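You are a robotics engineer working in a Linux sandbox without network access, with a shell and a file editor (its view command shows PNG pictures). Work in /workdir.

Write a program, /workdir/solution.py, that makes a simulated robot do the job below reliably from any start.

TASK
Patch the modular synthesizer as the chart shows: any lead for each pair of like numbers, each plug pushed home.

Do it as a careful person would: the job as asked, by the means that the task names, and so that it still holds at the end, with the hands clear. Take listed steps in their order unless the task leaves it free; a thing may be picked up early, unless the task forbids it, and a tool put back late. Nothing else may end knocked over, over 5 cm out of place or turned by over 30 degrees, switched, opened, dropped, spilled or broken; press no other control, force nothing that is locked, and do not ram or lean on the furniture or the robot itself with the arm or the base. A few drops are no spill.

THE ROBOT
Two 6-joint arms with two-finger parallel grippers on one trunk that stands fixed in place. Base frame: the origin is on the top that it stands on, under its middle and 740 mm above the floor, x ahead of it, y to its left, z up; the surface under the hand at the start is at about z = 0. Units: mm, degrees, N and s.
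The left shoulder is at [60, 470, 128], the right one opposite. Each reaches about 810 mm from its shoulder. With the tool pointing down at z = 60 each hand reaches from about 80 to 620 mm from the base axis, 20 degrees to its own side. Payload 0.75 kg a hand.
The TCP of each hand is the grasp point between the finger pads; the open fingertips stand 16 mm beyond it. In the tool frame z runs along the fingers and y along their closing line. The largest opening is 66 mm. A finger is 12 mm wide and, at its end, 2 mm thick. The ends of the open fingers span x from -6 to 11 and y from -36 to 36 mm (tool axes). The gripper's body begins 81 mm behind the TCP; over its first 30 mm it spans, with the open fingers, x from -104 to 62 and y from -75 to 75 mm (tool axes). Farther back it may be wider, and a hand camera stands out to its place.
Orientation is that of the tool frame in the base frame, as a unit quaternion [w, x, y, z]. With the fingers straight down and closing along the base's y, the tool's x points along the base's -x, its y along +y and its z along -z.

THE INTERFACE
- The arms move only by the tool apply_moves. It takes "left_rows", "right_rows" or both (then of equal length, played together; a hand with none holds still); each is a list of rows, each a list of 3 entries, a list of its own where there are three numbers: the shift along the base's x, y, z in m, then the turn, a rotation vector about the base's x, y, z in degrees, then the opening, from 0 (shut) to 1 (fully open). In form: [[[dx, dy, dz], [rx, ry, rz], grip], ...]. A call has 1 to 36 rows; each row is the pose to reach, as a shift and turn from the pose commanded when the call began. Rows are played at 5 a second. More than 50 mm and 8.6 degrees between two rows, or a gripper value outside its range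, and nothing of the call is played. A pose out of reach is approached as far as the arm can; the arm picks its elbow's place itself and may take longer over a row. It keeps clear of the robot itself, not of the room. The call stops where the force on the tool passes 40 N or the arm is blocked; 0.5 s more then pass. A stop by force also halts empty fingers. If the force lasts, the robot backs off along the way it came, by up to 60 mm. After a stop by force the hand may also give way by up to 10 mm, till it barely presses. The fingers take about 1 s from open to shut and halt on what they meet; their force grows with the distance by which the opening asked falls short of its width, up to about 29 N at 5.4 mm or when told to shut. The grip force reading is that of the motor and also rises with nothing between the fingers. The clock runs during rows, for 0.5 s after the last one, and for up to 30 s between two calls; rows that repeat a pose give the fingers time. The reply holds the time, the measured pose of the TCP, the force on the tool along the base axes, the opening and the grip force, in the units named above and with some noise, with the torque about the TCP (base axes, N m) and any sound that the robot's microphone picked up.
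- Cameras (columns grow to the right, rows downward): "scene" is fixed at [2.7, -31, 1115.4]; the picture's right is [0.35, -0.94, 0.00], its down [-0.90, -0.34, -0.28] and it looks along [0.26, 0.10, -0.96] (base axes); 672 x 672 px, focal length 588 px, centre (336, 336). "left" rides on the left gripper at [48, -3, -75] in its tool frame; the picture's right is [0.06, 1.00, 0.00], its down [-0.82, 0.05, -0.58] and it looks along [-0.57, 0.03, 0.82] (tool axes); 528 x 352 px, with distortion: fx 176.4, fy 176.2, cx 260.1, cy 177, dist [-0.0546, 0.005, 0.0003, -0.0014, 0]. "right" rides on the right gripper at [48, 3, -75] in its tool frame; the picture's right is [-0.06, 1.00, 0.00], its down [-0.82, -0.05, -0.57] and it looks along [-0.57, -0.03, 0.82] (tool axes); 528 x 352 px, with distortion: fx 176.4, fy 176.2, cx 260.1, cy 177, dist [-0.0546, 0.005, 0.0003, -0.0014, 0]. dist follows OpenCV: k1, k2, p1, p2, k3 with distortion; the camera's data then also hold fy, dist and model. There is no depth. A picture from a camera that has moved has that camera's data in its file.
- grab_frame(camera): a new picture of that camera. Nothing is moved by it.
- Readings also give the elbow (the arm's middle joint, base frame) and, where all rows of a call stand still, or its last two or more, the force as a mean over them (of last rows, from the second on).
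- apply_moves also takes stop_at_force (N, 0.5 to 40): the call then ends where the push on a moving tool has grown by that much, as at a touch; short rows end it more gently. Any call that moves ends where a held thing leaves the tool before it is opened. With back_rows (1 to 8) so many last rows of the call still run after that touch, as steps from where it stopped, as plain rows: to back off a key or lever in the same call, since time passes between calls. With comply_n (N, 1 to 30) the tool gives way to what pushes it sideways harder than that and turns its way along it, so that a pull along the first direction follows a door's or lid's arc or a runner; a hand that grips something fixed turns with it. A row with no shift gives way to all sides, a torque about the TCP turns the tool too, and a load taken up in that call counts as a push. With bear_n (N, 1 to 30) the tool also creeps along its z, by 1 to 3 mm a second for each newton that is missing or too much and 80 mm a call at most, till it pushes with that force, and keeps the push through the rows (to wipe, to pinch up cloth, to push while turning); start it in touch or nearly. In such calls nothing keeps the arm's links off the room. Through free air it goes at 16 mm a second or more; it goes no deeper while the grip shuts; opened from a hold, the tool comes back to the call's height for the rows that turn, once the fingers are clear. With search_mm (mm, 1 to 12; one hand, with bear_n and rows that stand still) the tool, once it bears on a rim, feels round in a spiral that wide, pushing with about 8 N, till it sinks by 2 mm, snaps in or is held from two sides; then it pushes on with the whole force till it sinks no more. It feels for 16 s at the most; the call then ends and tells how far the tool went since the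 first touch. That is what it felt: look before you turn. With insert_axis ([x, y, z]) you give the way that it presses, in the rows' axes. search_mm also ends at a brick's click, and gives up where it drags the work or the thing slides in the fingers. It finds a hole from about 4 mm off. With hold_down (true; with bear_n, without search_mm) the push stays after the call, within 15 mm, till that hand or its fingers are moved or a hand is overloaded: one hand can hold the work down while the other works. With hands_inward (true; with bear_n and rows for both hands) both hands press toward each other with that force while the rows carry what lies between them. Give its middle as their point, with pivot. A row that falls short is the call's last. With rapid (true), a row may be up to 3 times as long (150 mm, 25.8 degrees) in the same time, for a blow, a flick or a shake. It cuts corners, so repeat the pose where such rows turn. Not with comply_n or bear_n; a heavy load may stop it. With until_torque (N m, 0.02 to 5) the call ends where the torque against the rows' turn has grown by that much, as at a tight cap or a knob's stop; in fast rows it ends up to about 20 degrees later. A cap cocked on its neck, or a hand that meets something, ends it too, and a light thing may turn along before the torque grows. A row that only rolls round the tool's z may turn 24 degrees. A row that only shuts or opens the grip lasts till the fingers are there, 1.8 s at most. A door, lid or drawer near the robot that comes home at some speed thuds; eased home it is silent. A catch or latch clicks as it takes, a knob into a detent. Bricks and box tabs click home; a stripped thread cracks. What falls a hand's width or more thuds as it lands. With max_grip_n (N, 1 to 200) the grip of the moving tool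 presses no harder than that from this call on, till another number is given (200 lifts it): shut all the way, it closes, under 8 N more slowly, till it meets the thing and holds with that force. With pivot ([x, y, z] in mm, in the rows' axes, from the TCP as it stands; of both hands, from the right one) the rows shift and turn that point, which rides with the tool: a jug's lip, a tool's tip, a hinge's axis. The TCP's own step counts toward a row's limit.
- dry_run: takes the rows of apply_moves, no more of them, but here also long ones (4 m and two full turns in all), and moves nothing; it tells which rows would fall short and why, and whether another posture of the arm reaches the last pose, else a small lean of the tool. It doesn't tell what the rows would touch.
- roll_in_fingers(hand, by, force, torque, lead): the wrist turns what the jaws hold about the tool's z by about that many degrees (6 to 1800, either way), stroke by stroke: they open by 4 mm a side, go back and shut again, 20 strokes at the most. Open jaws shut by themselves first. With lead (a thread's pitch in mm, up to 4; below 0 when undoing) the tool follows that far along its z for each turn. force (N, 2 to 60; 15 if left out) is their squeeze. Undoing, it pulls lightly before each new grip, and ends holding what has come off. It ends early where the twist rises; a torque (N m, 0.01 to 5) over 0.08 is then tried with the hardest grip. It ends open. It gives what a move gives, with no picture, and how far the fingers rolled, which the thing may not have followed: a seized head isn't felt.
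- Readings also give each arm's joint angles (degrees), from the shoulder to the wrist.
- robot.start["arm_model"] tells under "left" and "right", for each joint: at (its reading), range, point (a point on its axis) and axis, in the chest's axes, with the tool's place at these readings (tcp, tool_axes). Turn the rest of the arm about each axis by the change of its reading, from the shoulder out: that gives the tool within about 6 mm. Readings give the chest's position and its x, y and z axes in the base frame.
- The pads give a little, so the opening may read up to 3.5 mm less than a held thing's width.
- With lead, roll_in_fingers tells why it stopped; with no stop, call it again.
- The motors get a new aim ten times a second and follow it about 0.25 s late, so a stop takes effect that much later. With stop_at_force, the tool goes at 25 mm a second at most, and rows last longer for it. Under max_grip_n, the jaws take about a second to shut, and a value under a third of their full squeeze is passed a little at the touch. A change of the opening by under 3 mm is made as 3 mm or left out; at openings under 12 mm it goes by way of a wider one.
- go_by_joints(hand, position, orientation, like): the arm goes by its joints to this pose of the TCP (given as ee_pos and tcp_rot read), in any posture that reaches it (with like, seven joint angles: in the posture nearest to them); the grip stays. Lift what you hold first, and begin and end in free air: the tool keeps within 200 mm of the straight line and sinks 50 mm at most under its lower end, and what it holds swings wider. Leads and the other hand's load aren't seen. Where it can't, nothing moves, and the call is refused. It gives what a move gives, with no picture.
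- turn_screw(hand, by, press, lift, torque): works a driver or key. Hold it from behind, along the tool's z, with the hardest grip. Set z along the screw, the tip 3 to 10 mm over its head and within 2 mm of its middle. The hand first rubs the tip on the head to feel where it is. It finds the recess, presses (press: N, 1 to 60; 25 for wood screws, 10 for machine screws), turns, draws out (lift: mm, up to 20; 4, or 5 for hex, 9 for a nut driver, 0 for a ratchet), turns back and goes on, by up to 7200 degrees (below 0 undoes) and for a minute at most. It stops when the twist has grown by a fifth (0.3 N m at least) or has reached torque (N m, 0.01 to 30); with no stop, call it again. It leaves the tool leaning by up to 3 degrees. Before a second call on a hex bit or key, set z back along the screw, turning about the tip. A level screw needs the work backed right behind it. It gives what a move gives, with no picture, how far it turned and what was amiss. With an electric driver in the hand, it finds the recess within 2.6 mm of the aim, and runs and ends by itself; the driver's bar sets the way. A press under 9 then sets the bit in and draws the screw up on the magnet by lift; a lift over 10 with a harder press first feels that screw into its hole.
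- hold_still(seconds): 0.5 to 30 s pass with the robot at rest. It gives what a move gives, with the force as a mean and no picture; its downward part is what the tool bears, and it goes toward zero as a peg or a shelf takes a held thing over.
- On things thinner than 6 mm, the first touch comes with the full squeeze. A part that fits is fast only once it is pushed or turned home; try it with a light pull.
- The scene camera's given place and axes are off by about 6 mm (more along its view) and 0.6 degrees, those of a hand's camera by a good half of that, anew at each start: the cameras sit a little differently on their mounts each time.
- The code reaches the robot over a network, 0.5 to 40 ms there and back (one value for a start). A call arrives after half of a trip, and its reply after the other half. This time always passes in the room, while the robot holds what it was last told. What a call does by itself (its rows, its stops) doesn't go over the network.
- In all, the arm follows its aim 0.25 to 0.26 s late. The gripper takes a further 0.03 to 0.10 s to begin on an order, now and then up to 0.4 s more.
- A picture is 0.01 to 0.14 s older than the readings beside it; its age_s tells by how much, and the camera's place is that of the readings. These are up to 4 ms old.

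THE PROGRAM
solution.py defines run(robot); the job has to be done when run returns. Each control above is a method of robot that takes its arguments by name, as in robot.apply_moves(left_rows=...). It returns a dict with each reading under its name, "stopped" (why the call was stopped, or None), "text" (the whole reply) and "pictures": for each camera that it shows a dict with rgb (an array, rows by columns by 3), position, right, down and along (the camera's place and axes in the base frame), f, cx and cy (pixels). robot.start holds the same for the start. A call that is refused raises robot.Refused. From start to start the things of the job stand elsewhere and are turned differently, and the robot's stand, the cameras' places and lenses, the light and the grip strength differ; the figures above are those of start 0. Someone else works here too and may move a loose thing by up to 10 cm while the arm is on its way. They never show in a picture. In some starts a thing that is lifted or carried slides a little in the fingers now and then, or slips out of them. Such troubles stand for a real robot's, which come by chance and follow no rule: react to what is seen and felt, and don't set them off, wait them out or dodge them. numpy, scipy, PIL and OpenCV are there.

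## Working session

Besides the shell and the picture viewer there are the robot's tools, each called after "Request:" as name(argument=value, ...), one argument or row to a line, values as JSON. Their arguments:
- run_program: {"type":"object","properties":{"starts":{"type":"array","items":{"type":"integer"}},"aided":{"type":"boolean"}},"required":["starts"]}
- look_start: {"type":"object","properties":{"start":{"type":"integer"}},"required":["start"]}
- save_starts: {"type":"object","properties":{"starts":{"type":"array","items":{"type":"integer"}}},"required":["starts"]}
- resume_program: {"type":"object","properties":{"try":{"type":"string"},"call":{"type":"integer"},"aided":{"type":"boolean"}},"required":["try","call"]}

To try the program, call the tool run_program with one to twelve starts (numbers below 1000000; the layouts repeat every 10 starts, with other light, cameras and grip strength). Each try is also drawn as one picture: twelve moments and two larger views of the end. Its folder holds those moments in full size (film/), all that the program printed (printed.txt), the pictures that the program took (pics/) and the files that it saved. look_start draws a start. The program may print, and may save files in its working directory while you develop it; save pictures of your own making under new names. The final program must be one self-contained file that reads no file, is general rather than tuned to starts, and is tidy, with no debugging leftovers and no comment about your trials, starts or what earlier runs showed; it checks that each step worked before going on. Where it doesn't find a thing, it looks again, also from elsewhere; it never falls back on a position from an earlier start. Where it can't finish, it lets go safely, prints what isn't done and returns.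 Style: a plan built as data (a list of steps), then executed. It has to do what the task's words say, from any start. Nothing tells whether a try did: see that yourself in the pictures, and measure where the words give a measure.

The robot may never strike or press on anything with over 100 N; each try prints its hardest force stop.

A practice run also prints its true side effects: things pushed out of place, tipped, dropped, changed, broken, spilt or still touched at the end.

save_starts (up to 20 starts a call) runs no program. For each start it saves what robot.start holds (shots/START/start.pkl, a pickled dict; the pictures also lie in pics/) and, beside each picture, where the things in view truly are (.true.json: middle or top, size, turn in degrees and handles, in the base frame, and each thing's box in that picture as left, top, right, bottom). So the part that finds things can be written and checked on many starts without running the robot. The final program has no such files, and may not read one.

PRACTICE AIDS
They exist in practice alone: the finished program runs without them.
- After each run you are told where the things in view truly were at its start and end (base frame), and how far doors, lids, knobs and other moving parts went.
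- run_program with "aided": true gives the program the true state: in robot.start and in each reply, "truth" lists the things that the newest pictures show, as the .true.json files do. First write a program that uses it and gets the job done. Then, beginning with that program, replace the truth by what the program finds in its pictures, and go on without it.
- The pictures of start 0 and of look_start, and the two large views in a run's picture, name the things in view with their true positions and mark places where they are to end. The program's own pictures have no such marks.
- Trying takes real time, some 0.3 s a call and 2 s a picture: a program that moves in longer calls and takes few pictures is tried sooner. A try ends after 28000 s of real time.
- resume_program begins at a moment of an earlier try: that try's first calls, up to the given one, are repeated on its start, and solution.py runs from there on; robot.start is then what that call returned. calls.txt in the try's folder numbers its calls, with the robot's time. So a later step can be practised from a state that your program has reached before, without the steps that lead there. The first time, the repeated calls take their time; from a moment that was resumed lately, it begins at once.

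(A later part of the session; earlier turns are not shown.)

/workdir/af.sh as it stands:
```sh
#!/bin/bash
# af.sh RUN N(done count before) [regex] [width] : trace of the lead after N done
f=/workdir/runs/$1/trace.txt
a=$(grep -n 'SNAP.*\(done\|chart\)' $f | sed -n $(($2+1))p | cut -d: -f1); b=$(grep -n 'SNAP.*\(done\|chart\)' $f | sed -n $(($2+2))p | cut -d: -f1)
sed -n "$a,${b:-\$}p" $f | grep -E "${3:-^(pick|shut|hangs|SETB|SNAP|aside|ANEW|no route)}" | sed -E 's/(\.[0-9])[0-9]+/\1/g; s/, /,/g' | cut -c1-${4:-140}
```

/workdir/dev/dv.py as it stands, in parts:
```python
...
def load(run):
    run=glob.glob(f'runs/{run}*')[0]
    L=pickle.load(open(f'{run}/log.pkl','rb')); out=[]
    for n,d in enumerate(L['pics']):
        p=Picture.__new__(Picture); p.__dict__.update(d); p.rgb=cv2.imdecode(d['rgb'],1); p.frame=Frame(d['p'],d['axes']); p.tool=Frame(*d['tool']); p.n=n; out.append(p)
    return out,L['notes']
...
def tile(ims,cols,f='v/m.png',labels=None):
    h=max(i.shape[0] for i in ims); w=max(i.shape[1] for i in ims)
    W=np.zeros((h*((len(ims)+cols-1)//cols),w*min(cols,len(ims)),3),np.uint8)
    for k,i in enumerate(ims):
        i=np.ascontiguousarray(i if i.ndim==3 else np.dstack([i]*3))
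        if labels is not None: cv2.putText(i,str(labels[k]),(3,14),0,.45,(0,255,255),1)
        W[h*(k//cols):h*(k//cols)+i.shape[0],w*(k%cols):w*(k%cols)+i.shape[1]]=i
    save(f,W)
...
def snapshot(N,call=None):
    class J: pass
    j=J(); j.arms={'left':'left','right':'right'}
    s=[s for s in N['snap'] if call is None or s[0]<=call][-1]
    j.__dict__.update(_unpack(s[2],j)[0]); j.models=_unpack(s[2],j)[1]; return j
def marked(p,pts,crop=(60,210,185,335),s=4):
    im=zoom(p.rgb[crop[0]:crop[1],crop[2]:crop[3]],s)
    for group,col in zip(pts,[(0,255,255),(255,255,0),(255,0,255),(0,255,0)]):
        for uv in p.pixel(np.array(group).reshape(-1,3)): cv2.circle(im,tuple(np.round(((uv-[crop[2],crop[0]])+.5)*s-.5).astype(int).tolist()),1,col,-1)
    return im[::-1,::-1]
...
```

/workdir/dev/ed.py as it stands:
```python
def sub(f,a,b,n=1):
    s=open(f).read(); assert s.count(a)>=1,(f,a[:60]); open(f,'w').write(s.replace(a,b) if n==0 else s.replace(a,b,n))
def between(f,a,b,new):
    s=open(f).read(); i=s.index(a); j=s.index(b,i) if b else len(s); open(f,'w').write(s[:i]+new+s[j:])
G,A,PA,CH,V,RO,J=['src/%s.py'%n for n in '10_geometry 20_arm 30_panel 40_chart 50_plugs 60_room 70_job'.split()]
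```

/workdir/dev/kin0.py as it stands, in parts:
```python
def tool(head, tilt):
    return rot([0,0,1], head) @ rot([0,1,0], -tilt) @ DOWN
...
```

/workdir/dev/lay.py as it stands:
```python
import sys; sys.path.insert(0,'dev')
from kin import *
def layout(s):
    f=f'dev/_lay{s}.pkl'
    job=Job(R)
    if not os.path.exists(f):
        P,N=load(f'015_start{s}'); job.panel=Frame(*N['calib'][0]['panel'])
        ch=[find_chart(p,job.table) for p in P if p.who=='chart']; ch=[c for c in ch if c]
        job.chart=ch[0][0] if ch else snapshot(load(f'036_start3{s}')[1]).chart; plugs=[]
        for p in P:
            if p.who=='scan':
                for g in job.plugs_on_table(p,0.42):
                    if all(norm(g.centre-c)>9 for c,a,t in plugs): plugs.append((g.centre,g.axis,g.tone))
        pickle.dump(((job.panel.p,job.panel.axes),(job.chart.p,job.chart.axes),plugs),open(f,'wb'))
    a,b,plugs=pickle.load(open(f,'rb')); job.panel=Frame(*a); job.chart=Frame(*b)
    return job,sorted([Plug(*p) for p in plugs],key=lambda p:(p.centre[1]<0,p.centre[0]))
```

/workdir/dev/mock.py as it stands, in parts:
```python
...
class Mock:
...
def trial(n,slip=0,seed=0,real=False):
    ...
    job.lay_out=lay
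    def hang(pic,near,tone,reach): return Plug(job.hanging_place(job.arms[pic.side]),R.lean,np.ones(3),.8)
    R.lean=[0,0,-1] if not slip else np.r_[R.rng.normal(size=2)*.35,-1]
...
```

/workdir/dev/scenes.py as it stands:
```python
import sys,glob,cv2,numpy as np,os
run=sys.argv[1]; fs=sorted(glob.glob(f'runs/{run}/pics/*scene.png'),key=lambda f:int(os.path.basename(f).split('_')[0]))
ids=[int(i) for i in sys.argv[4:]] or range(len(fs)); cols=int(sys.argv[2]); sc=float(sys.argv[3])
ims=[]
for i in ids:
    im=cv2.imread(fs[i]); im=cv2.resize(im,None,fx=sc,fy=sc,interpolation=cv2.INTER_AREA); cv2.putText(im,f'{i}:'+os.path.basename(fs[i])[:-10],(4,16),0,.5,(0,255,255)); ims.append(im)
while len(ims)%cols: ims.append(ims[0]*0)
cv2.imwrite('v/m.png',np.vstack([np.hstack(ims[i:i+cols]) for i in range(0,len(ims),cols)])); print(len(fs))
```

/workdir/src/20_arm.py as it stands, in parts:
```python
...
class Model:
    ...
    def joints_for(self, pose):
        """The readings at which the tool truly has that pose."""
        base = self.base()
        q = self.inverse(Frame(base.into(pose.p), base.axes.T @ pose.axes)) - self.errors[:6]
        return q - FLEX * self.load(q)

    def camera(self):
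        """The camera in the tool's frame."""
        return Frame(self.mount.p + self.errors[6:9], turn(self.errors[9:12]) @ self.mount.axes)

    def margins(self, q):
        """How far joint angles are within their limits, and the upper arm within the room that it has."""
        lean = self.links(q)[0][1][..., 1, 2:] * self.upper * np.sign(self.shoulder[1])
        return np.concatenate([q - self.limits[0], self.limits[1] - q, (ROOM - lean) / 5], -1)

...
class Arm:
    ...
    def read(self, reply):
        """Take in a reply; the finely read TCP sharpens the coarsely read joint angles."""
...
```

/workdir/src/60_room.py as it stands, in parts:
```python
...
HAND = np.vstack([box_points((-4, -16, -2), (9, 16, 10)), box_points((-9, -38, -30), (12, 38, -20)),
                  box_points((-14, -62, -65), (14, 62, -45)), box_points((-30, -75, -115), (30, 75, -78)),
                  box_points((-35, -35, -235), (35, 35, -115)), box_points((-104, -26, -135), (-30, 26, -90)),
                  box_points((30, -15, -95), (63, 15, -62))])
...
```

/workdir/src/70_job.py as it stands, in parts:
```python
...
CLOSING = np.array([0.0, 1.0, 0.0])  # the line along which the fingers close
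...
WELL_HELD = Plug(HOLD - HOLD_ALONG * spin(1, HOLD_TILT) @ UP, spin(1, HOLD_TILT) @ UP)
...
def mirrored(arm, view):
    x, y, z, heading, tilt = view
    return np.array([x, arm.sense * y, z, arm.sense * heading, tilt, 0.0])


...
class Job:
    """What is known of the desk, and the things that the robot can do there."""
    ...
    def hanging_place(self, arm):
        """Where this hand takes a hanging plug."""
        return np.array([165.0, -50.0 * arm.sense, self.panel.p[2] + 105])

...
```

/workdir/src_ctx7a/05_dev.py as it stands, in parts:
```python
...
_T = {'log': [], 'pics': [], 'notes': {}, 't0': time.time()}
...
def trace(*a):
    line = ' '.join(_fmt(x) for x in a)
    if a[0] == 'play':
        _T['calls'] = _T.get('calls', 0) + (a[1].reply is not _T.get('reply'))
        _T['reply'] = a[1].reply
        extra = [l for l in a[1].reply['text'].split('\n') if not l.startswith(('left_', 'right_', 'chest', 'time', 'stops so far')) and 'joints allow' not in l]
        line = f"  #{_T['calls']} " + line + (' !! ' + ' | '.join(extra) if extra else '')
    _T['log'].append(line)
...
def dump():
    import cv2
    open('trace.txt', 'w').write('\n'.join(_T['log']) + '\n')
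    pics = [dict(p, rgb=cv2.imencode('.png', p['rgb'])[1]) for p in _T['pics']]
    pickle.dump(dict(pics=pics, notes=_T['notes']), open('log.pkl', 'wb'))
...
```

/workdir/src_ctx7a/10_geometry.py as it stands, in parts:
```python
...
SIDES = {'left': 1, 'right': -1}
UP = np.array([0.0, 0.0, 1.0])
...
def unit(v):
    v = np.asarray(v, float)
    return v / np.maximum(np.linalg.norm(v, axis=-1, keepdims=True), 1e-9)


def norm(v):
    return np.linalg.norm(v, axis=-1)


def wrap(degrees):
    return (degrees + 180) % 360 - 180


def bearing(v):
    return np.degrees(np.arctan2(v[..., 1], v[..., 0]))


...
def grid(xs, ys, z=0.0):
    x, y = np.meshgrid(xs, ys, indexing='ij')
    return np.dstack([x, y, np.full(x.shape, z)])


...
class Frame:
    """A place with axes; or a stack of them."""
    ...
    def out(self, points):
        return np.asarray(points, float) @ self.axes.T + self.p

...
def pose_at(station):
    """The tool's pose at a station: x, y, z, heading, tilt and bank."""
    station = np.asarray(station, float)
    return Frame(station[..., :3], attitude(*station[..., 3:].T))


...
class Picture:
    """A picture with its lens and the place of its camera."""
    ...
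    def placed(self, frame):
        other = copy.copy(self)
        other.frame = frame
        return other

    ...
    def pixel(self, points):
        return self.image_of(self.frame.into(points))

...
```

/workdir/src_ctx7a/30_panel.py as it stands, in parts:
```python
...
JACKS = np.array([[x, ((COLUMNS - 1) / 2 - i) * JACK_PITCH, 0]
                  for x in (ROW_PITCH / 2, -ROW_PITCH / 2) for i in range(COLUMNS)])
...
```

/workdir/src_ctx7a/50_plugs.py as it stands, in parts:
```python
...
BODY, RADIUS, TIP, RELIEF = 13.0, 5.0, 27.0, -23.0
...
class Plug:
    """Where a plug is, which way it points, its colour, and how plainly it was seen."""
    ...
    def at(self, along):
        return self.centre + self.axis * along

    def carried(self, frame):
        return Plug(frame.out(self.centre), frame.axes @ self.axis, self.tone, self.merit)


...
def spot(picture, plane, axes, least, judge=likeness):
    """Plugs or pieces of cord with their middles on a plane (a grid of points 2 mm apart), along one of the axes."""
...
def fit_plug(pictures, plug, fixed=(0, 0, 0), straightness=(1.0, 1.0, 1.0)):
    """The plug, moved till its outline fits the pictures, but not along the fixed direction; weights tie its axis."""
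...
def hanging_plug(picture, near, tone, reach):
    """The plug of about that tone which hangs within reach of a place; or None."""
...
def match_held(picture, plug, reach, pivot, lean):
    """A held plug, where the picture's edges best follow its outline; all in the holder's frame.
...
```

```bash
cd /workdir && ./af.sh 042_start54 3 '^hang| pic ' | tr '\n' ';' | sed -E 's/ +#[0-9]+ pic //g; s/ left watch//g; s/hanging//g' | cut -c1-1500; echo; ./af.sh 042_start871238 2 '^(pick|hangs|SETB|aside|hold|ANEW|no route|push|jack|patch)' 110; ./af.sh 042_start871238 2 '^peck' | sed -E 's/peck \[[^]]*\] (\[[^]]*\]).*/\1/' | tr '\n' ' '
```

```text
82 left search;83 right search;84 right pick;85;86;87; 0.1 0.2 [12.1,-15.8,-1.0]; 0.1 0.2 [12.5,-16.5,-1.4]; 0.1 0.1 [-9.7,9.1,-17.0];88;89;90; 0.2 0.4 [7.6,-7.0,1.8]; 0.2 0.3 [7.6,-6.9,1.7]; 0.2 0.4 [7.5,-6.4,2.1];91;92;93; 0.2 0.3 [42.5,7.9,-31.2]; 0.2 0.3 [42.9,7.4,-31.5]; 0.3 0.4 [43.8,7.0,-32.4];94;95;96; 0.2 0.4 [-13.3,-40.8,11.7]; 0.2 0.3 [-13.5,-39.8,12.3]; 0.3 0.6 [79.9,-55.2,-85.3];hangs [17.8,29.9,-0.5] [-26.0,5.4] 0.1 47.0 6.7 ;97;98;99; 0.2 0.2 [59.5,-7.7,-53.7]; 0.2 0.2 [59.0,-7.2,-53.2]; 0.2 0.3 [34.5,18.5,-27.0];100;101;102; 0.2 0.4 [8.5,-14.6,-0.3]; 0.2 0.3 [8.6,-15.1,-0.6]; 0.3 0.4 [9.2,-18.8,-2.6];103;104;105; 0.1 0.2 [10.8,-15.5,-2.2]; 0.1 0.3 [23.2,-32.8,-28.6]; 0.1 0.2 [9.0,-12.6,-0.9];106;107;108; 0.2 0.4 [7.0,-7.9,1.3]; 0.2 0.4 [6.9,-7.4,1.5]; 0.2 0.4 [7.5,-12.3,0.8];109;110;111; 0.2 0.3 [49.0,1.7,-36.7]; 0.1 0.2 [11.3,-16.5,0.1]; 0.1 0.2 [49.4,0.9,-37.3];112;113;114; 0.2 0.3 [7.6,-10.7,1.4]; 0.2 0.3 [7.6,-10.7,1.4]; 0.2 0.3 [7.7,-11.2,1.2];115;116;117; 0.1 0.3 [9.8,-12.7,-15.0]; 0.1 0.2 [7.9,-11.0,-4.4]; 0.2 0.4 [6.3,-8.4,-12.1];118;119;120; 0.2 0.4 [5.2,-8.1,-1.1]; 0.2 0.4 [5.2,-7.8,-0.8]; 0.2 0.4 [5.3,-8.6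,-1.6];121;122;123; 0.2 0.3 [59.8,-8.1,-51.1]; 0.2 0.3 [5.6,-8.5,-2.6]; 0.2 0.3 [-15.9,27.6,-19.3];124;125;126; 0.1 0.3 [-0.0,-34.3,18.8]; 0.1 0.3 [-0.0,-34.4,18.7]; 0.2 0.3 [0.0,-35.3,18.2];127;128;129; 0.2 0.2 [60.8,-9.3,-55.4]; 0.2 0.3 [59.8,-4.5,-50.9]; 0.2 0.2 [38.0,14.3,-30.4];130;131;132; 0.2 0.6 [91.0,-33.2,-88.3]; 0.1 0.3 [-15.8,-42.0,14.0

pick 0.8 [235.2,-184.2,1.7] [238.0,-184.8,1.7] [-87.6,-38.0,0.0]
hangs [-9.8,4.6,1.3] [0.7,-1.8] 11.3 0.0 0.4 
hangs [-9.7,1.2,0.0] [2.6,-2.0] 0.4 0.2 0.2 
hold 0.7 [0.3,1.3] 0.7 53.1 8.8 
hold 0.7 [6.1,-1.8] -1.2 52.3 8.8 
aside right 0.6 [4.8,-0.7] 53.9 -2.1
aside left 0.5 [-0.1,1.2] 51.9 0.2
patch 8 7 -8.2 -3.2 -29.2
hold 0.6 [4.8,-1.9] 0.1 53.9 8.8 
jack [-0.1,-0.4,0.0]
push 10 [-1.8,0.1,-3.4] -1.0 [1.8,3.6,8.5] None 
push 19 [-1.8,0.1,-5.3] -0.8 [0.9,2.4,20.3] None 
push 21 [-0.9,0.0,-10.9] -0.7 [1.4,3.2,19.4] snap 
hold 0.7 [-0.1,1.1] -0.1 51.9 8.8 
jack [-0.3,0.5,0.0]
hold 0.6 [-0.1,0.7] -0.4 51.9 9.0 
SETBACK plug_second 2 a plug does not find its jack
patch 8 7 -8.2 -3.2 -29.2
push -8 [0.1,-0.0,0.1] 0.0 [-0.7,-1.4,-7.6] None 
push -14 [0.0,-0.1,0.0] 0.0 [-0.2,1.6,-13.0] None 
push -20 [0.3,-0.3,1.0] -0.1 [-1.1,-1.3,-19.0] None 
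push -26 [0.5,-0.2,2.4] -0.2 [-1.1,-0.0,-21.2] None 
push -32 [10.0,16.4,45.4] 4.5 [0.5,2.4,-2.1] pop 
hold 0.7 [-0.1,0.7] -0.0 51.9 9.0 
hold 0.7 [0.7,2.6] 1.3 53.2 9.2 
aside left 0.5 [2.9,2.5] 49.3 4.6
aside right 0.6 [0.4,3.9] 55.4 -1.7
patch 8 7 -8.2 -3.2 -29.2
hold 0.6 [0.4,2.2] -0.3 55.4 9.2 
jack [1.0,-0.5,0.0]
push 10 [-0.2,0.0,-4.3] -0.7 [0.5,2.8,10.2] None 
push 19 [-0.2,-0.1,-8.3] -0.3 [0.5,0.1,19.2] None 
push 21 [-0.1,-0.0,-10.2] -0.2 [-0.9,-1.8,22.3] snap 
hold 0.6 [2.9,2.6] 2.0 49.3 9.0 
push 10 [0.5,-0.0,-0.3] -0.7 [1.2,0.6,13.8] None 
push 19 [6.2,1.9,-5.4] -0.8 [6.2,-6.3,18.4] None 
push 21 [10.1,9.8,-20.1] 0.4 [3.2,-0.8,15.6] None 
SETBACK plug_second 2 a plug has not snapped home
patch 8 7 -8.2 -3.2 -29.2
push -8 [0.1,0.0,0.1] 0.0 [-0.9,-0.2,-6.3] None 
push -14 [0.0,0.0,0.1] -0.0 [-0.3,0.4,-14.4] None 
push -20 [0.1,0.1,0.3] -0.0 [-0.0,-0.4,-19.9] None 
push -26 [1.6,0.2,2.0] -0.1 [0.3,1.2,-22.2] None 
push -32 [10.6,16.1,45.0] 4.1 [0.2,0.0,-2.2] pop 
hangs [-7.6,-3.4,4.3] [19.8,-9.0] 0.0 0.0 0.8 
hold 0.7 [-1.3,3.5] 3.5 53.1 9.2 
hold 0.7 [-0.3,3.1] 1.3 53.2 9.0 
aside right 0.5 [0.5,4.5] 57.3 -1.7
aside left 0.5 [0.5,3.9] 50.3 3.7
patch 8 7 -8.2 -3.2 -29.2
hold 0.7 [0.5,2.7] -0.3 57.3 9.0 
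jack [4.6,-0.4,0.0]
push 10 [-0.1,0.1,-4.0] -0.4 [-0.6,1.8,11.2] None 
push 19 [-0.2,0.4,-7.8] -0.0 [0.7,1.3,20.0] None 
push 21 [-0.3,0.4,-10.0] 0.2 [-0.8,-3.0,23.9] snap 
hold 0.6 [0.5,3.8] 0.4 50.3 9.0 
jack [3.6,0.2,0.0]
push 10 [-0.1,-0.2,-5.1] 1.7 [0.4,-3.2,12.2] None 
push 19 [-0.2,-0.7,-5.3] 1.1 [-2.8,1.2,26.9] None 
push 21 [-2.3,-0.1,-12.7] 1.2 [1.7,-0.5,21.9] snap 
[0.2,0.2,-4.5] [0.8,-0.1,-0.7] [-1.0,-0.1,-0.8] [3.7,0.6,-1.5] [-3.3,-0.1,-0.7] [2.7,0.0,-0.8] [-0.4,2.3,-1.1] [0.3,1.2,-1.3] [-0.5,0.3,-1.4] [1.5,-1.4,-1.6] [-2.3,0.2,-1.7] [0.1,-0.4,-1.5] [-1.5,0.0,-1.3] [3.0,2.2,-1.2] [2.3,0.8,-1.3] [1.6,-0.3,-1.1] [-4.1,-1.6,-1.3] [-1.7,1.1,-1.4] [-3.9,1.3,-1.7] [4.8,-0.0,-1.4] [1.2,2.1,-1.9] [-0.3,0.2,-4.1] [-0.3,-1.8,-4.4] [-0.7,-0.2,-4.7] [2.8,0.5,-4.7] 
```

```bash
cd /workdir && grep -E '^(pick|SNAP.*done|SETB|shut [^89])' runs/042_start55/trace.txt | sed -E 's/\.[0-9]+([],])/\1/g; s/, /,/g' | cut -c1-70 | tr '\n' ';' | cut -c1-2200; python3 dev/scenes.py 042_start55 3 0.7 0 3 6 8 10 12
```

```text
pick 0.54 [208,240,0] [210,241,0] [57,-38,0];shut 10.10;SNAP 131 done;pick 0.82 [138,-272,0] [140,-274,0] [-68,-33,0];SNAP 230 done;pick 0.84 [330,-269,0] [304,-277,0] [-105,-38,0];SNAP 331 done;pick 0.81 [273,-218,0] [276,-220,0] [-123,-38,-10];SNAP 410 done;pick 0.55 [353,203,0] [354,202,0] [100,-38,0];SNAP 490 done;pick 0.57 [371,238,0] [373,241,0] [59,-38,0];SNAP 573 done;pick 0.80 [478,237,0] [479,238,0] [93,-38,0];SNAP 652 done;pick 0.75 [470,-318,0] [473,-318,0] [-96,-38,0];SNAP 734 done;pick 0.42 [401,-332,-2] [425,-296,-2] [-120,-15,0];shut 2.80;pick 1.00 [378,373,-2] [390,369,-2] [150,0,0];shut 1.70;pick 0.79 [232,406,0] [234,407,0] [28,-38,0];SNAP 962 done;SETBACK take_lead 9 no free lead is to be had;SETBACK take_lead 9 no free lead is to be had;SETBACK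 take_lead 9 no free lead is to be had;SETBACK take_lead 9 no free lead is to be had;pick None None [362,162,-2] [130,15,10];SETBACK take_lead 9 no free lead is to be had;
17
```

View /workdir/v/m.png

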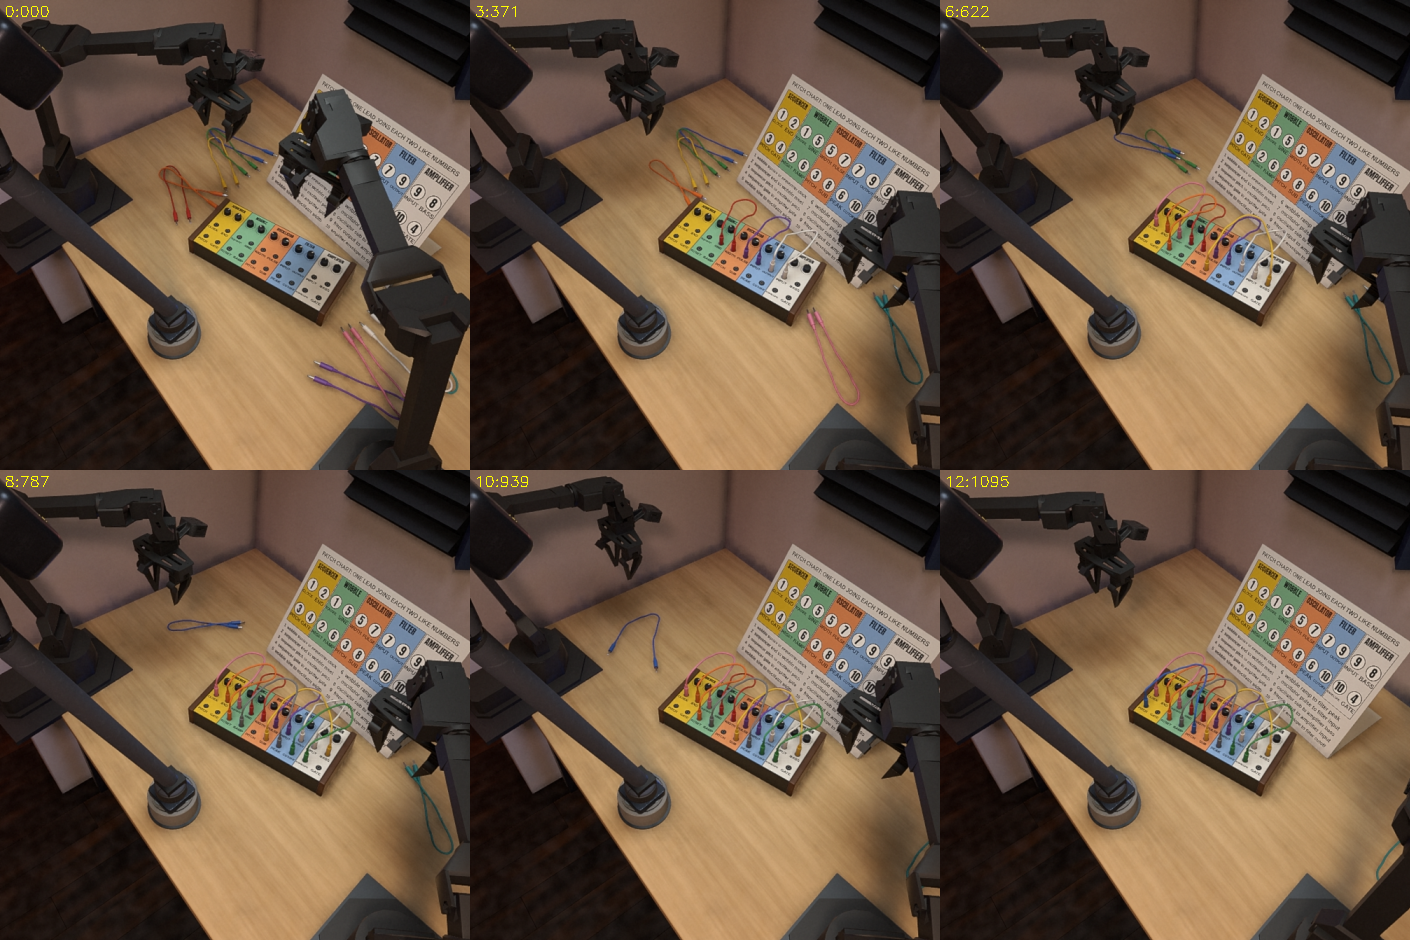

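```bash
cd /workdir && ./af.sh 042_start871238 2 ' pic .*(plug_in|holds)' | awk '{printf "%s%s ",$3,substr($4,1,1)}'; cat > /tmp/t.py <<'EOF'
import sys,re; sys.path.insert(0,'dev')
from dv import *
P,N=load('042_start871238')
ims=[];labs=[]
H=[h for h in N['hover'] if h[1]==7]
for n,j,c,a in H[:3]:
    p=P[n]; J=snapshot(N,p.call); pl=Plug(c,a).carried(p.tool)
    ims.append(marked(p,[[pl.at(TIP),pl.at(BODY)],J.panel.out(JACKS)],crop=(60,210,200,320),s=3)); labs.append(n)
F=[f for f in N['face'] if f[0]<H[0][0]][-2:]
for n,fp,fa,c,a,t in F:
    p=P[n].placed(Frame(fp,fa)); pl=match_held(p,Plug(c,a),(5,13),CLOSING,22); u,v=p.pixel(c).astype(int)
    ims.append(marked(p,[[pl.at(TIP),pl.at(BODY),pl.at(RELIEF)]],crop=(v-45,v+45,u-36,u+36),s=5)); labs.append(f'{n} {P[n].side}')
P,N=load('042_start54')
for n in (85,88,103,106): ims.append(P[n].rgb[::-1,::-1][:,90:450]); labs.append(n)
tile(ims,5,labels=labs)
EOF
python3 /tmp/t.py
```

```text
66l 67r 69r 70l 71l 72l 73r 75r 76l 83l 84r 86r 87l 
```

View /workdir/v/m.png

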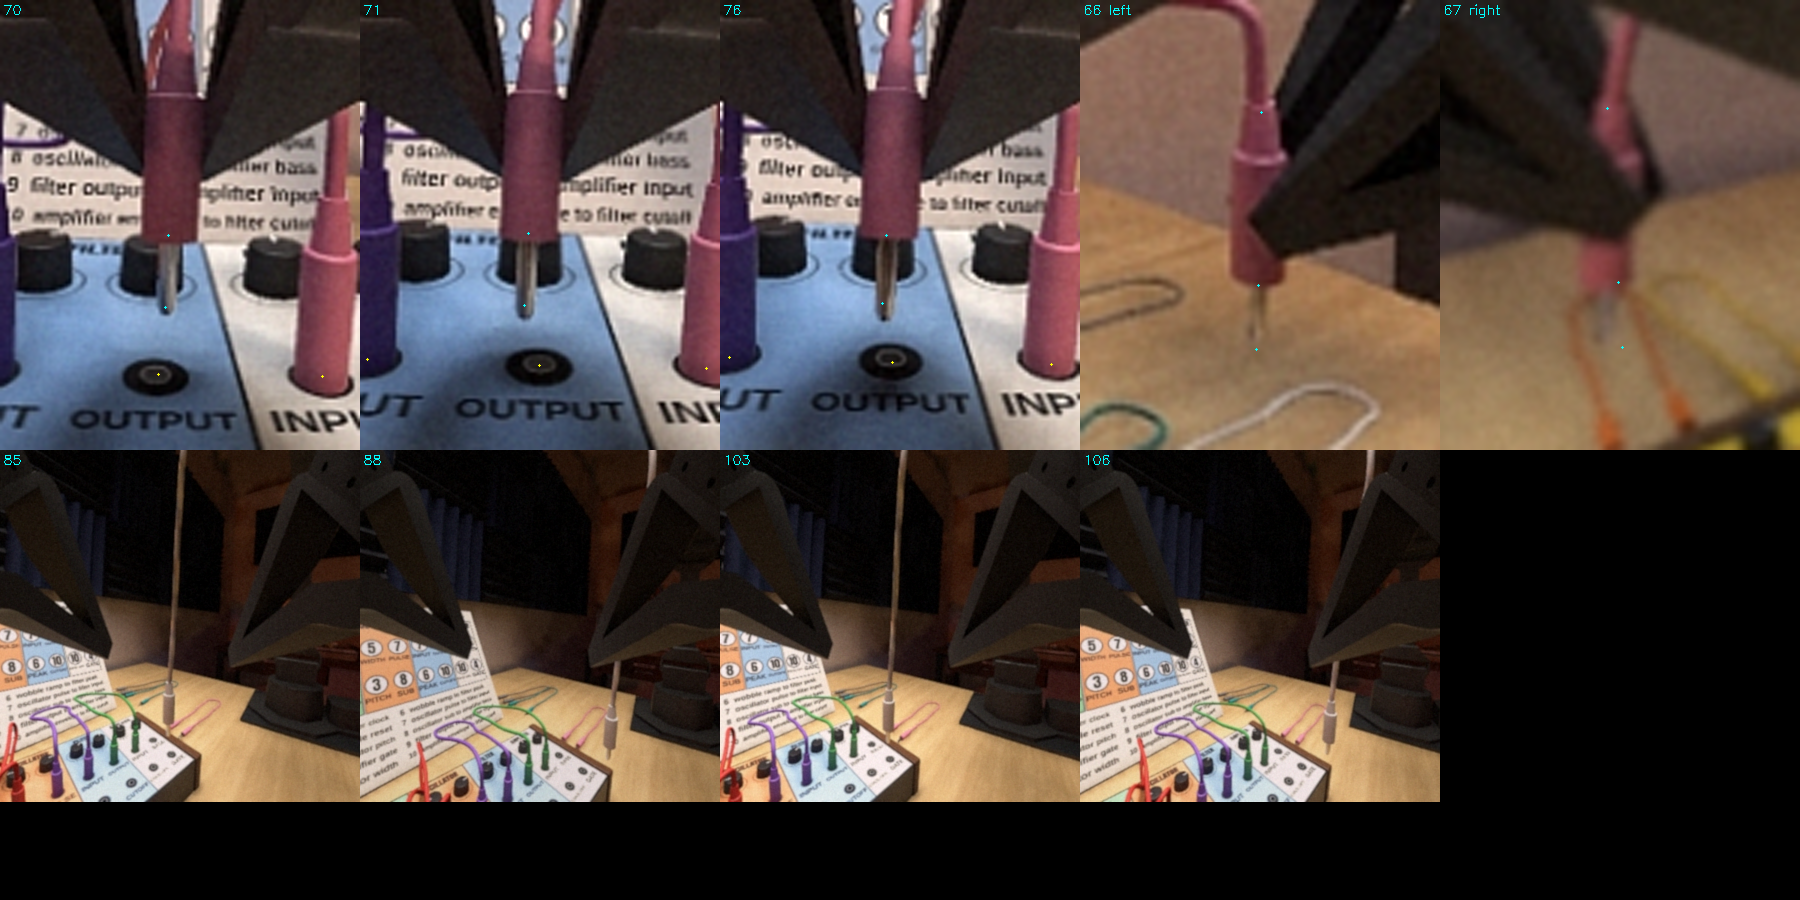

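```bash
cd /workdir && cat > dev/t57.py <<'EOF'
# collect hanging views with the plug that was finally grasped
import sys,re; sys.path.insert(0,'dev')
from dv import *
D=[]
for d in sorted(glob.glob('runs/04[12]*')):
    run=d[5:]; P,N=load(run); L=open(d+'/trace.txt').read().split('\n')
    W=[l.split() for l in L if l.startswith('hanging')]; H=N['hang']; assert len(W)==3*len(H)
    for k in range(0,len(H),2):
        w=[np.median([float(x[1]) if len(x)>1 else 0 for x in W[3*(k+i):3*(k+i)+3]]) for i in (0,1)]
        if min(w)<.33: D.append((run,H[k][0][0],np.round(w,2),np.round(H[k][2],2)))
for d in D: print(*d)
EOF
python3 dev/t57.py
```

```text
041_start41 177 [0.63 0.26] [2.79 0.05 0.05]
041_start48 114 [0.27 0.38] [3.2  0.03 0.04]
041_start48 132 [0.27 0.48] [3.2  0.03 0.04]
041_start48 138 [0.3  0.49] [3.2  0.03 0.04]
041_start48 225 [0.26 0.51] [ 2.88 -0.46 -0.25]
041_start49 151 [0.55 0.32] [2.87 0.01 0.02]
042_start12345 54 [0.29 0.36] [3.35 0.01 0.05]
042_start12345 60 [0.19 0.46] [3.35 0.01 0.05]
042_start12345 66 [0.26 0.41] [3.35 0.01 0.05]
042_start45 54 [0.3  0.56] [3.3  0.03 0.08]
042_start48 191 [0.3  0.59] [ 2.8  -0.46 -0.25]
042_start54 85 [0.15 0.26] [3.36 0.   0.  ]
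042_start54 91 [0.26 0.23] [3.36 0.   0.  ]
042_start54 97 [0.2  0.27] [3.36 0.   0.  ]
042_start54 103 [0.14 0.28] [3.36 0.   0.  ]
042_start54 109 [0.19 0.25] [3.36 0.   0.  ]
042_start54 115 [0.18 0.28] [3.36 0.   0.  ]
042_start54 121 [0.23 0.19] [3.36 0.   0.  ]
042_start54 127 [0.22 0.18] [3.36 0.   0.  ]
042_start54 133 [0.21 0.19] [3.36 0.   0.  ]
042_start54 139 [0.25 0.2 ] [3.36 0.   0.  ]
042_start54 145 [0.17 0.23] [3.36 0.   0.  ]
042_start54 151 [0.21 0.24] [3.36 0.   0.  ]
042_start54 157 [0.24 0.25] [3.36 0.   0.  ]
042_start54 163 [0.19 0.29] [3.36 0.   0.  ]
042_start54 169 [0.21 0.27] [3.36 0.   0.  ]
042_start54 175 [0.24 0.23] [3.36 0.   0.  ]
042_start55 41 [0.61 0.32] [ 2.96  0.24 -0.29]
042_start55 60 [0.23 0.59] [3.25 0.04 0.07]
042_start55 66 [0.22 0.57] [3.25 0.04 0.07]
042_start55 72 [0.28 0.61] [3.25 0.04 0.07]
042_start59 89 [0.27 0.13] [3.04 0.3  0.07]
042_start59 95 [0.46 0.  ] [3.04 0.3  0.07]
042_start59 101 [0.24 0.19] [3.04 0.3  0.07]
042_start59 107 [0.4  0.17] [3.04 0.3  0.07]
```

```bash
cd /workdir && cat > dev/t58.py <<'EOF'
import sys,re,os; os.environ['OMP_NUM_THREADS']='1'; sys.path.insert(0,'dev')
from dv import *
D=[]
for d in sorted(glob.glob('runs/04[12]*')):
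    run=d[5:]; P,N=load(run); L=open(d+'/trace.txt').read().split('\n'); H={h[0][0]:h for h in N['hang']}; z=snapshot(N).panel.p[2]
    for i,l in enumerate(L):
        if l.startswith('hangs') and any(x.startswith('settle') for x in L[i:i+5]):
            ns=[int(x.split()[2]) for x in L[i-18:i] if ' pic ' in x][-6:]; p=P[ns[0]]
            true=np.array([165,-50*SIDES[p.side],z+105])+eval(re.findall(r'\[.*?\]',l)[0])
            ids=[ns[0],ns[3]]
            if run=='042_start54' and ns[0]==175: ids=list(range(85,181,3))
            for n in ids:
                if norm(H[n][2][1:])<.15 or len(D)%3==0 or n%5==0:
                    q=P[n]; q.truth=None; D.append((run,n,{k:v for k,v in q.__dict__.items() if k not in('frame','tool')},(q.tool.p,q.tool.axes),H[n][1],H[n][2],true))
pickle.dump(D,open('dev/_hang.pkl','wb')); print(len(D))
EOF
python3 dev/t58.py; cat > dev/t59.py <<'EOF'
import sys,re,os; os.environ['OMP_NUM_THREADS']='1'; sys.path.insert(0,'dev')
from dv import *
from multiprocessing import Pool
D=pickle.load(open('dev/_hang.pkl','rb'))
def pic(d):
    p=Picture.__new__(Picture); p.__dict__.update(d[2]); p.frame=Frame(p.p,p.axes); p.tool=Frame(*d[3]); return p
def one(d):
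    run,n,_,_,near,tone,true=d; picture=pic(d); reach=60; near=true+[5,-8,4]
    eye=picture.frame.p; ahead=unit((near-eye)*[1,1,0]); across=np.cross(UP,ahead)
    axes=unit(np.tan(np.radians(np.arange(-56,57,7)))[:,None]*across-UP)
    upright=grid(np.arange(-reach,reach,2.0),np.arange(-reach,reach,2.0))@np.array([UP,across,ahead])
    sp=[p for s in 1.13**np.arange(-2,3) for p in spot(picture,eye+s*(near-eye)+upright,axes,.05)]
    unl=lambda p: norm((p.tone-tone)[1:])/(.4+.5*norm(tone[1:]))
    out=[]
    for p in sorted(sp,key=lambda p:-p.merit*np.exp(-unl(p)**2))[:14]:
        f=fit_plug([picture],p,straightness=(8,8,8)); e=match_held(picture,f,(1,.5),ahead,2)
        out.append((norm(np.cross(unit(f.centre-eye),true-eye)),p.merit,f.merit,e.merit,unl(f),np.degrees(np.arccos(-f.axis[2])),norm(f.centre-eye)/norm(true-eye)))
    return run,n,norm(tone[1:]),np.array(out)
if __name__=='__main__':
    R=Pool(2).map(one,D); pickle.dump(R,open('/tmp/h.pkl','wb'))
EOF
time python3 dev/t59.py; cat > /tmp/t.py <<'EOF'
import pickle,numpy as np
np.set_printoptions(precision=2,suppress=True,linewidth=200)
R=pickle.load(open('/tmp/h.pkl','rb'))
for name,f in dict(old=lambda o:o[:,2],edge=lambda o:o[:,3],both=lambda o:np.sqrt(o[:,2])*o[:,3]**2,b1=lambda o:o[:,2]*o[:,3]).items():
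    T=[];F=[]
    for run,n,sat,o in R:
        s=f(o)*np.exp(-o[:,4]**2-(o[:,5]/70)**2); t=o[:,0]<(9 if run=='042_start54' else 4); fa=o[:,0]>12
        T.append(s[t].max(initial=0)); F.append(s[fa].max(initial=0))
    T,F=np.array(T),np.array(F); print(name,'true',np.sort(T)[[0,1,2,4,8,16,32,80]],'false',np.sort(F)[::-1][[0,1,2,4,8,16,32]],'wrong',(F>T).sum(),'near',(F>.7*T).sum())
EOF
python3 /tmp/t.py
```

```text
214
old true [0.   0.   0.   0.   0.15 0.23 0.32 0.53] false [0.64 0.61 0.6  0.58 0.55 0.49 0.4 ] wrong 33 near 51
edge true [0.   0.   0.   0.   0.34 0.38 0.44 0.56] false [0.6  0.6  0.59 0.58 0.55 0.54 0.52] wrong 42 near 147
both true [0.   0.   0.   0.   0.1  0.13 0.17 0.27] false [0.24 0.23 0.23 0.22 0.21 0.19 0.17] wrong 18 near 36
b1 true [0.   0.   0.   0.   0.09 0.13 0.19 0.33] false [0.36 0.32 0.32 0.32 0.28 0.26 0.22] wrong 26 near 40
real	1m42.058s
user	3m20.446s
sys	0m0.242s
```

```bash
cd /workdir && cat > /tmp/e.py <<'EOF'
exec(open('dev/ed.py').read())
between(V,"def hanging_plug(","def match_held",'''def hanging_plugs(picture, near, tone, reach, scales):
    """What looks like a plug of about that tone, hanging within reach of a place, at some multiples of its distance."""
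    def alike(plug):
        plug.merit *= np.exp(-(norm((plug.tone - tone)[1:]) / (0.4 + 0.5 * norm(tone[1:]))) ** 2 - 2 * (1 + plug.axis[2]))
        return plug

    eye = picture.frame.p
    ahead = unit((near - eye) * [1, 1, 0])
    across = np.cross(UP, ahead)
    axes = unit(np.tan(np.radians(np.arange(-56, 57, 7)))[:, None] * across - UP)
    upright = grid(*[np.arange(-reach, reach + 1, 2.0)] * 2) @ np.array([UP, across, ahead])
    spotted = [alike(plug) for scale in scales for plug in spot(picture, eye + scale * (near - eye) + upright, axes, 0.05)]
    spotted.sort(key=lambda plug: -plug.merit)
    return [alike(fit_plug([picture], plug, straightness=(8, 8, 8))) for plug in spotted[:3 * len(scales)]]


def triangulate(eyes, plugs):
    """A hanging plug from views that tell neither its distance nor its lean along the line of sight.

    Its merit is lowered as far as the views disagree, with each other and with the size that it has in each.
    """
    sights = np.array([plug.centre for plug in plugs]) - eyes
    rays = unit(sights)
    across = np.eye(3) - rays[:, None] * rays[..., None]
    centre = np.linalg.lstsq(across.sum(0), np.einsum('nij,nj->i', across, eyes), rcond=None)[0]
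    normals = unit(np.cross(rays, [plug.axis for plug in plugs]))
    lean = np.linalg.solve(normals[:, :2].T @ normals[:, :2] + 0.005 * np.eye(2), normals[:, :2].T @ normals[:, 2])
    misfits = np.r_[norm(np.cross(rays, centre - eyes)) / 3, np.log(norm(sights) / norm(centre - eyes)) / 0.2]
    merit = np.sqrt(np.prod([plug.merit for plug in plugs])) * np.exp(-misfits @ misfits)
    return Plug(centre, np.r_[lean, -1], plugs[-1].tone, merit)


def locate_hanging(series, near, tone):
    """The plug that hangs about there, or None, and how far it swings; from two places, each with pictures of one swing."""
    def worth(pair):
        plug = triangulate(eyes, pair)
        return plug.merit * np.exp(-norm((plug.centre - near) / [75, 75, 45]) ** 2)

    eyes = np.array([pictures[0].frame.p for pictures in series])
    candidates = [hanging_plugs(pictures[0], near, tone, 60, 1.13 ** np.arange(-3, 3)) for pictures in series]
    pair = max(itertools.product(*candidates), key=worth, default=None)
    trace('hanging', *([worth(pair), pair[0].merit, pair[1].merit] if pair else []))    #DEV
    if pair is None or worth(pair) < 0.08:
        return None, np.inf
    means, swing = [], 0
    for eye, first, pictures in zip(eyes, pair, series):
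        seen = [first] + [max(hanging_plugs(picture, first.centre, first.tone, 10, [1]), key=lambda plug: plug.merit, default=None)
                          for picture in pictures[1:]]
        if not all(plug and plug.merit > 0.35 * first.merit for plug in seen):
            return None, np.inf
        places = eye + unit([plug.centre - eye for plug in seen]) * norm(first.centre - eye)
        means.append(Plug(places.mean(0), np.mean([plug.axis for plug in seen], axis=0), first.tone, first.merit))
        swing = max(swing, norm(places - places.mean(0)).max())
    return triangulate(eyes, means), swing


''')
between(V,"def triangulate(views)","def clutter","")
EOF
python3 /tmp/e.py; cat > dev/t60.py <<'EOF'
import sys,re,os; os.environ['OMP_NUM_THREADS']='1'; sys.path.insert(0,'dev')
from dv import *
import dv
from multiprocessing import Pool
def one(run):
    P,N=load(run); L=open(f'runs/{run}/trace.txt').read().split('\n'); H=N['hang']; z=snapshot(N).panel.p[2]; out=[]
    old={}
    for i,l in enumerate(L):
        if l.startswith('hangs'):
            ns=[int(x.split()[2]) for x in L[i-18:i] if ' pic ' in x][-6:]; old[ns[0]]=(np.array(eval(re.findall(r'\[.*?\]',l)[0])),any(x.startswith('settle') for x in L[i:i+5]))
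    for a,b in zip(H[::2],H[1::2]):
        n=a[0][0]
        if not (norm(a[2][1:])<.15 or n not in old or not old[n][1] or n%4==0): continue
        near=np.array([165,-50*SIDES[P[n].side],z+105]); t=time.time()
        p,s=locate_hanging([[P[k] for k in a[0]],[P[k] for k in b[0]]],near,a[2]); w=dv._T['log'][-1].split()
        out.append((run,n,float(w[1]) if len(w)>1 else 0,None if p is None else p.centre-near,s,*old.get(n,(None,False)),time.time()-t))
    return out
if __name__=='__main__':
    R=sum(Pool(2).map(one,[d[5:] for d in sorted(glob.glob('runs/04[12]*'))]),[])
    print(len(R),np.mean([r[-1] for r in R]))
    good=[r for r in R if r[6] and r[3] is not None and r[4]<3 and norm(r[3]-r[5])<2.5]
    print('agree',len(good),np.sort([r[2] for r in good])[:12])
    for r in R:
        if not any(r is g for g in good): print(r[0][-3:],r[1],r[2],None if r[3] is None else r[3].round(),'%.1f'%r[4],'| old',None if r[5] is None else r[5].round(),'taken'*r[6])
EOF
time python3 dev/t60.py
```

```text
126 2.5890773307709467
agree 71 [0.15 0.23 0.25 0.27 0.28 0.3  0.32 0.33 0.34 0.34 0.34 0.36]
t41 41 0.03 None inf | old [-19.   6.   4.] 
t41 101 0.38 [-11.   7.  -4.] 1.3 | old [-11.   8.  -2.] 
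t41 151 0.42 [-6. -5.  2.] 3.5 | old [-6. -5.  2.] 
t41 171 0.21 [-8.  5.  4.] 4.1 | old [-8.  4.  5.] 
t42 83 0.42 [-9.  5.  1.] 5.0 | old [-9.  5.  1.] 
t42 147 0.44 [-7.  4.  2.] 3.4 | old [-7.  4.  2.] 
t44 54 0.42 None inf | old [-10.   2.   1.] 
t45 54 0.46 [-20.  -4.  -4.] 3.7 | old [-19.  14.   5.] 
t46 151 0.27 [-7.  7.  4.] 3.8 | old [-7.  7.  4.] 
t47 122 0.31 None inf | old [-9. -2.  2.] 
t48 114 0.29 [ 8. -5. -4.] 0.0 | old [ 3. 22.  3.] 
t48 132 0.3 [ 9. -6. -4.] 0.1 | old [ 7.  8. -1.] 
t48 138 0.31 [ 9. -4. -3.] 0.1 | old [ 2. 26.  5.] 
t48 209 0.45 [ 20. -25.  19.] 0.3 | old [ 20. -24.  19.] 
t48 225 0.27 [ 18. -28.  18.] 0.6 | old [ 18. -28.  18.] 
t48 231 0.17 [-1.  3.  1.] 4.0 | old [-1.  3.  1.] 
345 54 0.18 [ 16. -16.   5.] 0.9 | old [ 3. 16.  7.] 
345 60 0.1 [ 15. -16.   5.] 3.4 | old None 
345 66 0.02 None inf | old [ 15. -15.   7.] taken
345 150 0.28 [-7.  6.  3.] 2.4 | old [-7.  6.  3.] 
t45 54 0.32 [ 10. -15.   2.] 0.5 | old [ 8. -8.  1.] 
t45 213 0.55 [-27.  -2.  10.] 0.1 | old [-28.  -2.  10.] 
t48 108 0.33 [-9.  7. -1.] 3.3 | old [-9.  8. -0.] 
t48 191 0.23 [ 13. -40.  20.] 1.0 | old [ 14. -41.  20.] 
t52 40 0.34 [-8. -4.  3.] 3.9 | old [-8. -4.  3.] 
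t52 101 0.06 None inf | old [-7.  4.  0.] 
t53 113 0.11 None inf | old [-8.  7.  6.] 
t54 85 0.17 [ 8. -9.  2.] 1.3 | old None 
t54 91 0.17 [ 7. -9.  3.] 0.1 | old [18. 30. -1.] 
t54 97 0.15 [ 8. -9.  3.] 0.3 | old None 
t54 103 0.17 [  7. -10.   1.] 1.2 | old None 
t54 109 0.14 [  8. -11.   2.] 2.3 | old None 
t54 115 0.2 [ 5. -6. -4.] 5.3 | old None 
t54 121 0.21 [ 5. -8. -3.] 5.4 | old None 
t54 127 0.21 [ 5. -7. -2.] 0.1 | old None 
t54 133 0.2 [ 5. -7. -2.] 1.5 | old None 
t54 139 0.22 [ 5. -6. -3.] 5.6 | old [-14.  38.   9.] 
t54 145 0.17 [ 8. -9.  1.] 1.3 | old None 
t54 151 0.17 [  8. -11.   1.] 0.3 | old [101. -44. -90.] 
t54 157 0.2 [  8. -12.   3.] 1.2 | old [23. 30. -8.] 
t54 163 0.2 [  7. -11.   1.] 1.3 | old None 
t54 169 0.19 [  7. -12.   2.] 0.5 | old [ 3. 14. 10.] 
t55 41 0.24 None inf | old [-2.  6.  2.] 
t55 60 0.19 [ 13. -20.   2.] 0.9 | old [ 13. -20.  -1.] 
t55 66 0.24 [ 13. -18.   3.] 1.0 | old [6. 2. 2.] 
t59 64 0.22 [-21.  14.  20.] 1.7 | old [-22.  12.  21.] 
t59 83 0.33 [ 22. -42.   6.] 1.0 | old [ 22. -42.   6.] 
t59 89 0.0 None inf | old None 
t59 95 0.1 None inf | old None 
t59 101 0.0 None inf | old None 
t59 107 0.0 None inf | old None 
238 54 0.2 None inf | old [-10.   5.   1.] 
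238 146 0.36 [-5.  7.  2.] 2.9 | old [-5.  7.  2.] 
238 152 0.42 [-5.  8.  0.] 3.4 | old [-5.  7.  1.] 
238 220 0.25 [ 13. -43.  21.] 1.1 | old [ 13. -43.  21.] 
real	3m4.538s
user	5m33.726s
sys	0m5.091s
```

```bash
cd /workdir && cat > dev/t61.py <<'EOF'
import sys,re,glob,numpy as np
S=[];Z=[];M=[]
for d in sorted(sum([glob.glob(f'runs/{a}*') for a in sys.argv[1:]],[])):
    seq=[]
    for l in open(d+'/trace.txt'):
        if l.startswith('peck'): v=[eval(x) for x in re.findall(r'\[.*?\]',l)]; seq.append(v[1]+[v[2][2]])
        if l.startswith('seated'):
            if 'True' in l: Z.append(seq[-1][2:]); M+=[s[2] for s in seq[:-1]]; S.append(seq)
            seq=[]
        if l.startswith('SETB'): seq=[]
print(len(S),np.bincount([len(s) for s in S]))
print('in ',np.histogram([z[0] for z in Z],np.arange(-7,-2.4,.5))[0],'miss',np.histogram(M,np.arange(-3,1.1,.5))[0])
print('shallow',[z for z in Z if z[0]>-3.6])
print(' '.join(f'{len(s)}:({s[-1][0]:.1f},{s[-1][1]:.1f})' for s in S if len(s)>1))
EOF
python3 dev/t61.py 041 042
```

```text
375 [  0 337  24  10   1   0   1   1   0   0   0   1]
in  [  6   7  21  86 218  27   7   1   0] miss [ 1  7 17 16 21  6  0  0]
shallow [[-3.15, 3.7], [-3.52, 6.1], [-3.57, 1.8]]
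3:(2.0,-0.6) 3:(-0.3,0.4) 2:(0.1,0.1) 2:(-0.5,-0.2) 2:(0.0,-0.2) 2:(-0.3,-0.1) 2:(-0.2,-0.2) 2:(-0.6,0.3) 4:(-1.9,0.0) 11:(1.6,0.1) 2:(-0.3,-0.6) 2:(-0.3,0.1) 2:(-1.1,0.1) 2:(-0.1,-0.0) 2:(0.5,0.6) 2:(0.1,0.3) 3:(-1.2,-0.2) 3:(-1.0,-0.2) 2:(-0.9,0.2) 2:(-0.7,0.2) 2:(-0.5,-0.1) 2:(-0.3,-0.4) 2:(-0.0,-0.5) 3:(4.3,0.1) 3:(-0.7,-0.1) 3:(-1.6,-0.0) 2:(-1.0,-0.9) 7:(-1.6,0.2) 2:(-0.3,-0.4) 2:(-0.5,-0.1) 2:(-0.6,0.1) 2:(0.3,-0.1) 3:(-0.4,-0.4) 2:(0.3,-0.4) 3:(1.1,-0.5) 6:(5.5,-1.1) 3:(-0.4,-0.3) 2:(4.8,-0.6)
```

```bash
cd /workdir && cat > dev/t62.py <<'EOF'
import sys; sys.path.insert(0,'dev')
from mock import *
R=Mock(0,0,0); job=Job(R); a,b=job.arms.values(); rng=np.random.default_rng(1); out=[]
def ev(l,s):
    A,B=pose_at(mirrored(a,l)),pose_at(mirrored(b,s)); cam=A@a.model.camera(); p=Picture(R.start['pictures']['left']).placed(cam); c=B.out(WELL_HELD.centre)
    d=cam.p-c; uv=p.pixel(c); ang=wrap(bearing(d)+s[3]); el=np.degrees(np.arcsin(unit(d)[2]))
    return A,B,norm(d),uv,ang,el
def show(l,s):
    A,B,d,uv,ang,el=ev(l,s); qa,qb=a.model.joints_for(A),b.model.joints_for(B)
    print(l,s,'d %.0f'%d,uv.round(),'ang %.0f el %.0f'%(ang,el),'gap %.0f'%norm(A.out(HAND)[:,None]-B.out(HAND)).min(),'plugs %.0f'%norm(A.p-B.p),'bend %.0f %.0f'%(qa[4],qb[4]),'m %.0f %.0f'%(a.model.margins(qa).min(),b.model.margins(qb).min()))
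show((230,58,255,-45,50),(230,58,215,-45,50))
for i in range(60000):
    l=tuple(int(v) for v in rng.integers([36,-2,42,-16,7],[54,14,58,-5,12])*5); s=tuple(int(v) for v in np.r_[rng.integers([40,2,40,-14],[52,12,46,-6])*5,50])
    A,B,d,uv,ang,el=ev(l,s)
    if d<165 and 62<ang<95 and el<32 and 195<uv[1]<290 and 35<abs(uv[0]-260)<150 and norm(A.p-B.p)>78:
        qa,qb=a.model.joints_for(A),b.model.joints_for(B)
        if min(qa[4],qb[4])>22 and min(a.model.margins(qa).min(),b.model.margins(qb).min())>10 and norm(A.out(HAND)[:,None]-B.out(HAND)).min()>42: out.append((d,l,s))
for d,l,s in sorted(out)[::len(out)//14]: show(l,s)
EOF
python3 dev/t62.py
```

```text
Traceback (most recent call last):
  File "/workdir/dev/t62.py", line 2, in <module>
    from mock import *
  File "/workdir/dev/mock.py", line 5, in <module>
    REAL={k:getattr(dv,k) for k in ('fit_plug','match_held','lying_cords','hanging_plug','measure_jacks','lying_plugs')}
            ~~~~~~~^^^^^^
AttributeError: module 'dv' has no attribute 'hanging_plug'. Did you mean: 'hanging_plugs'?
```

```bash
cd /workdir && cat > /tmp/e.py <<'EOF'
exec(open('dev/ed.py').read())
M='dev/mock.py'
sub(M,"'hanging_plug'","'locate_hanging'",0)
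sub(M,"def hang(pic,near,tone,reach): return Plug(job.hanging_place(job.arms[pic.side]),R.lean,np.ones(3),.8)","def hang(series,near,tone): return (None,np.inf) if R.rng.random()<30*slip else (Plug(near+R.rng.normal(size=3)*900*slip,np.array(R.lean)*[R.rng.random(),R.rng.random(),1],np.ones(3),.8),0)")
EOF
python3 /tmp/e.py; python3 dev/t62.py
```

```text
(230, 58, 255, -45, 50) (230, 58, 215, -45, 50) d 196 [179. 126.] ang 66 el 18 gap 69 plugs 123 bend 43 37 m 8 10Traceback (most recent call last):
  File "/workdir/dev/t62.py", line 18, in <module>
    for d,l,s in sorted(out)[::len(out)//14]: show(l,s)
                 ~~~~~~~~~~~^^^^^^^^^^^^^^^^
ValueError: slice step cannot be zero
```

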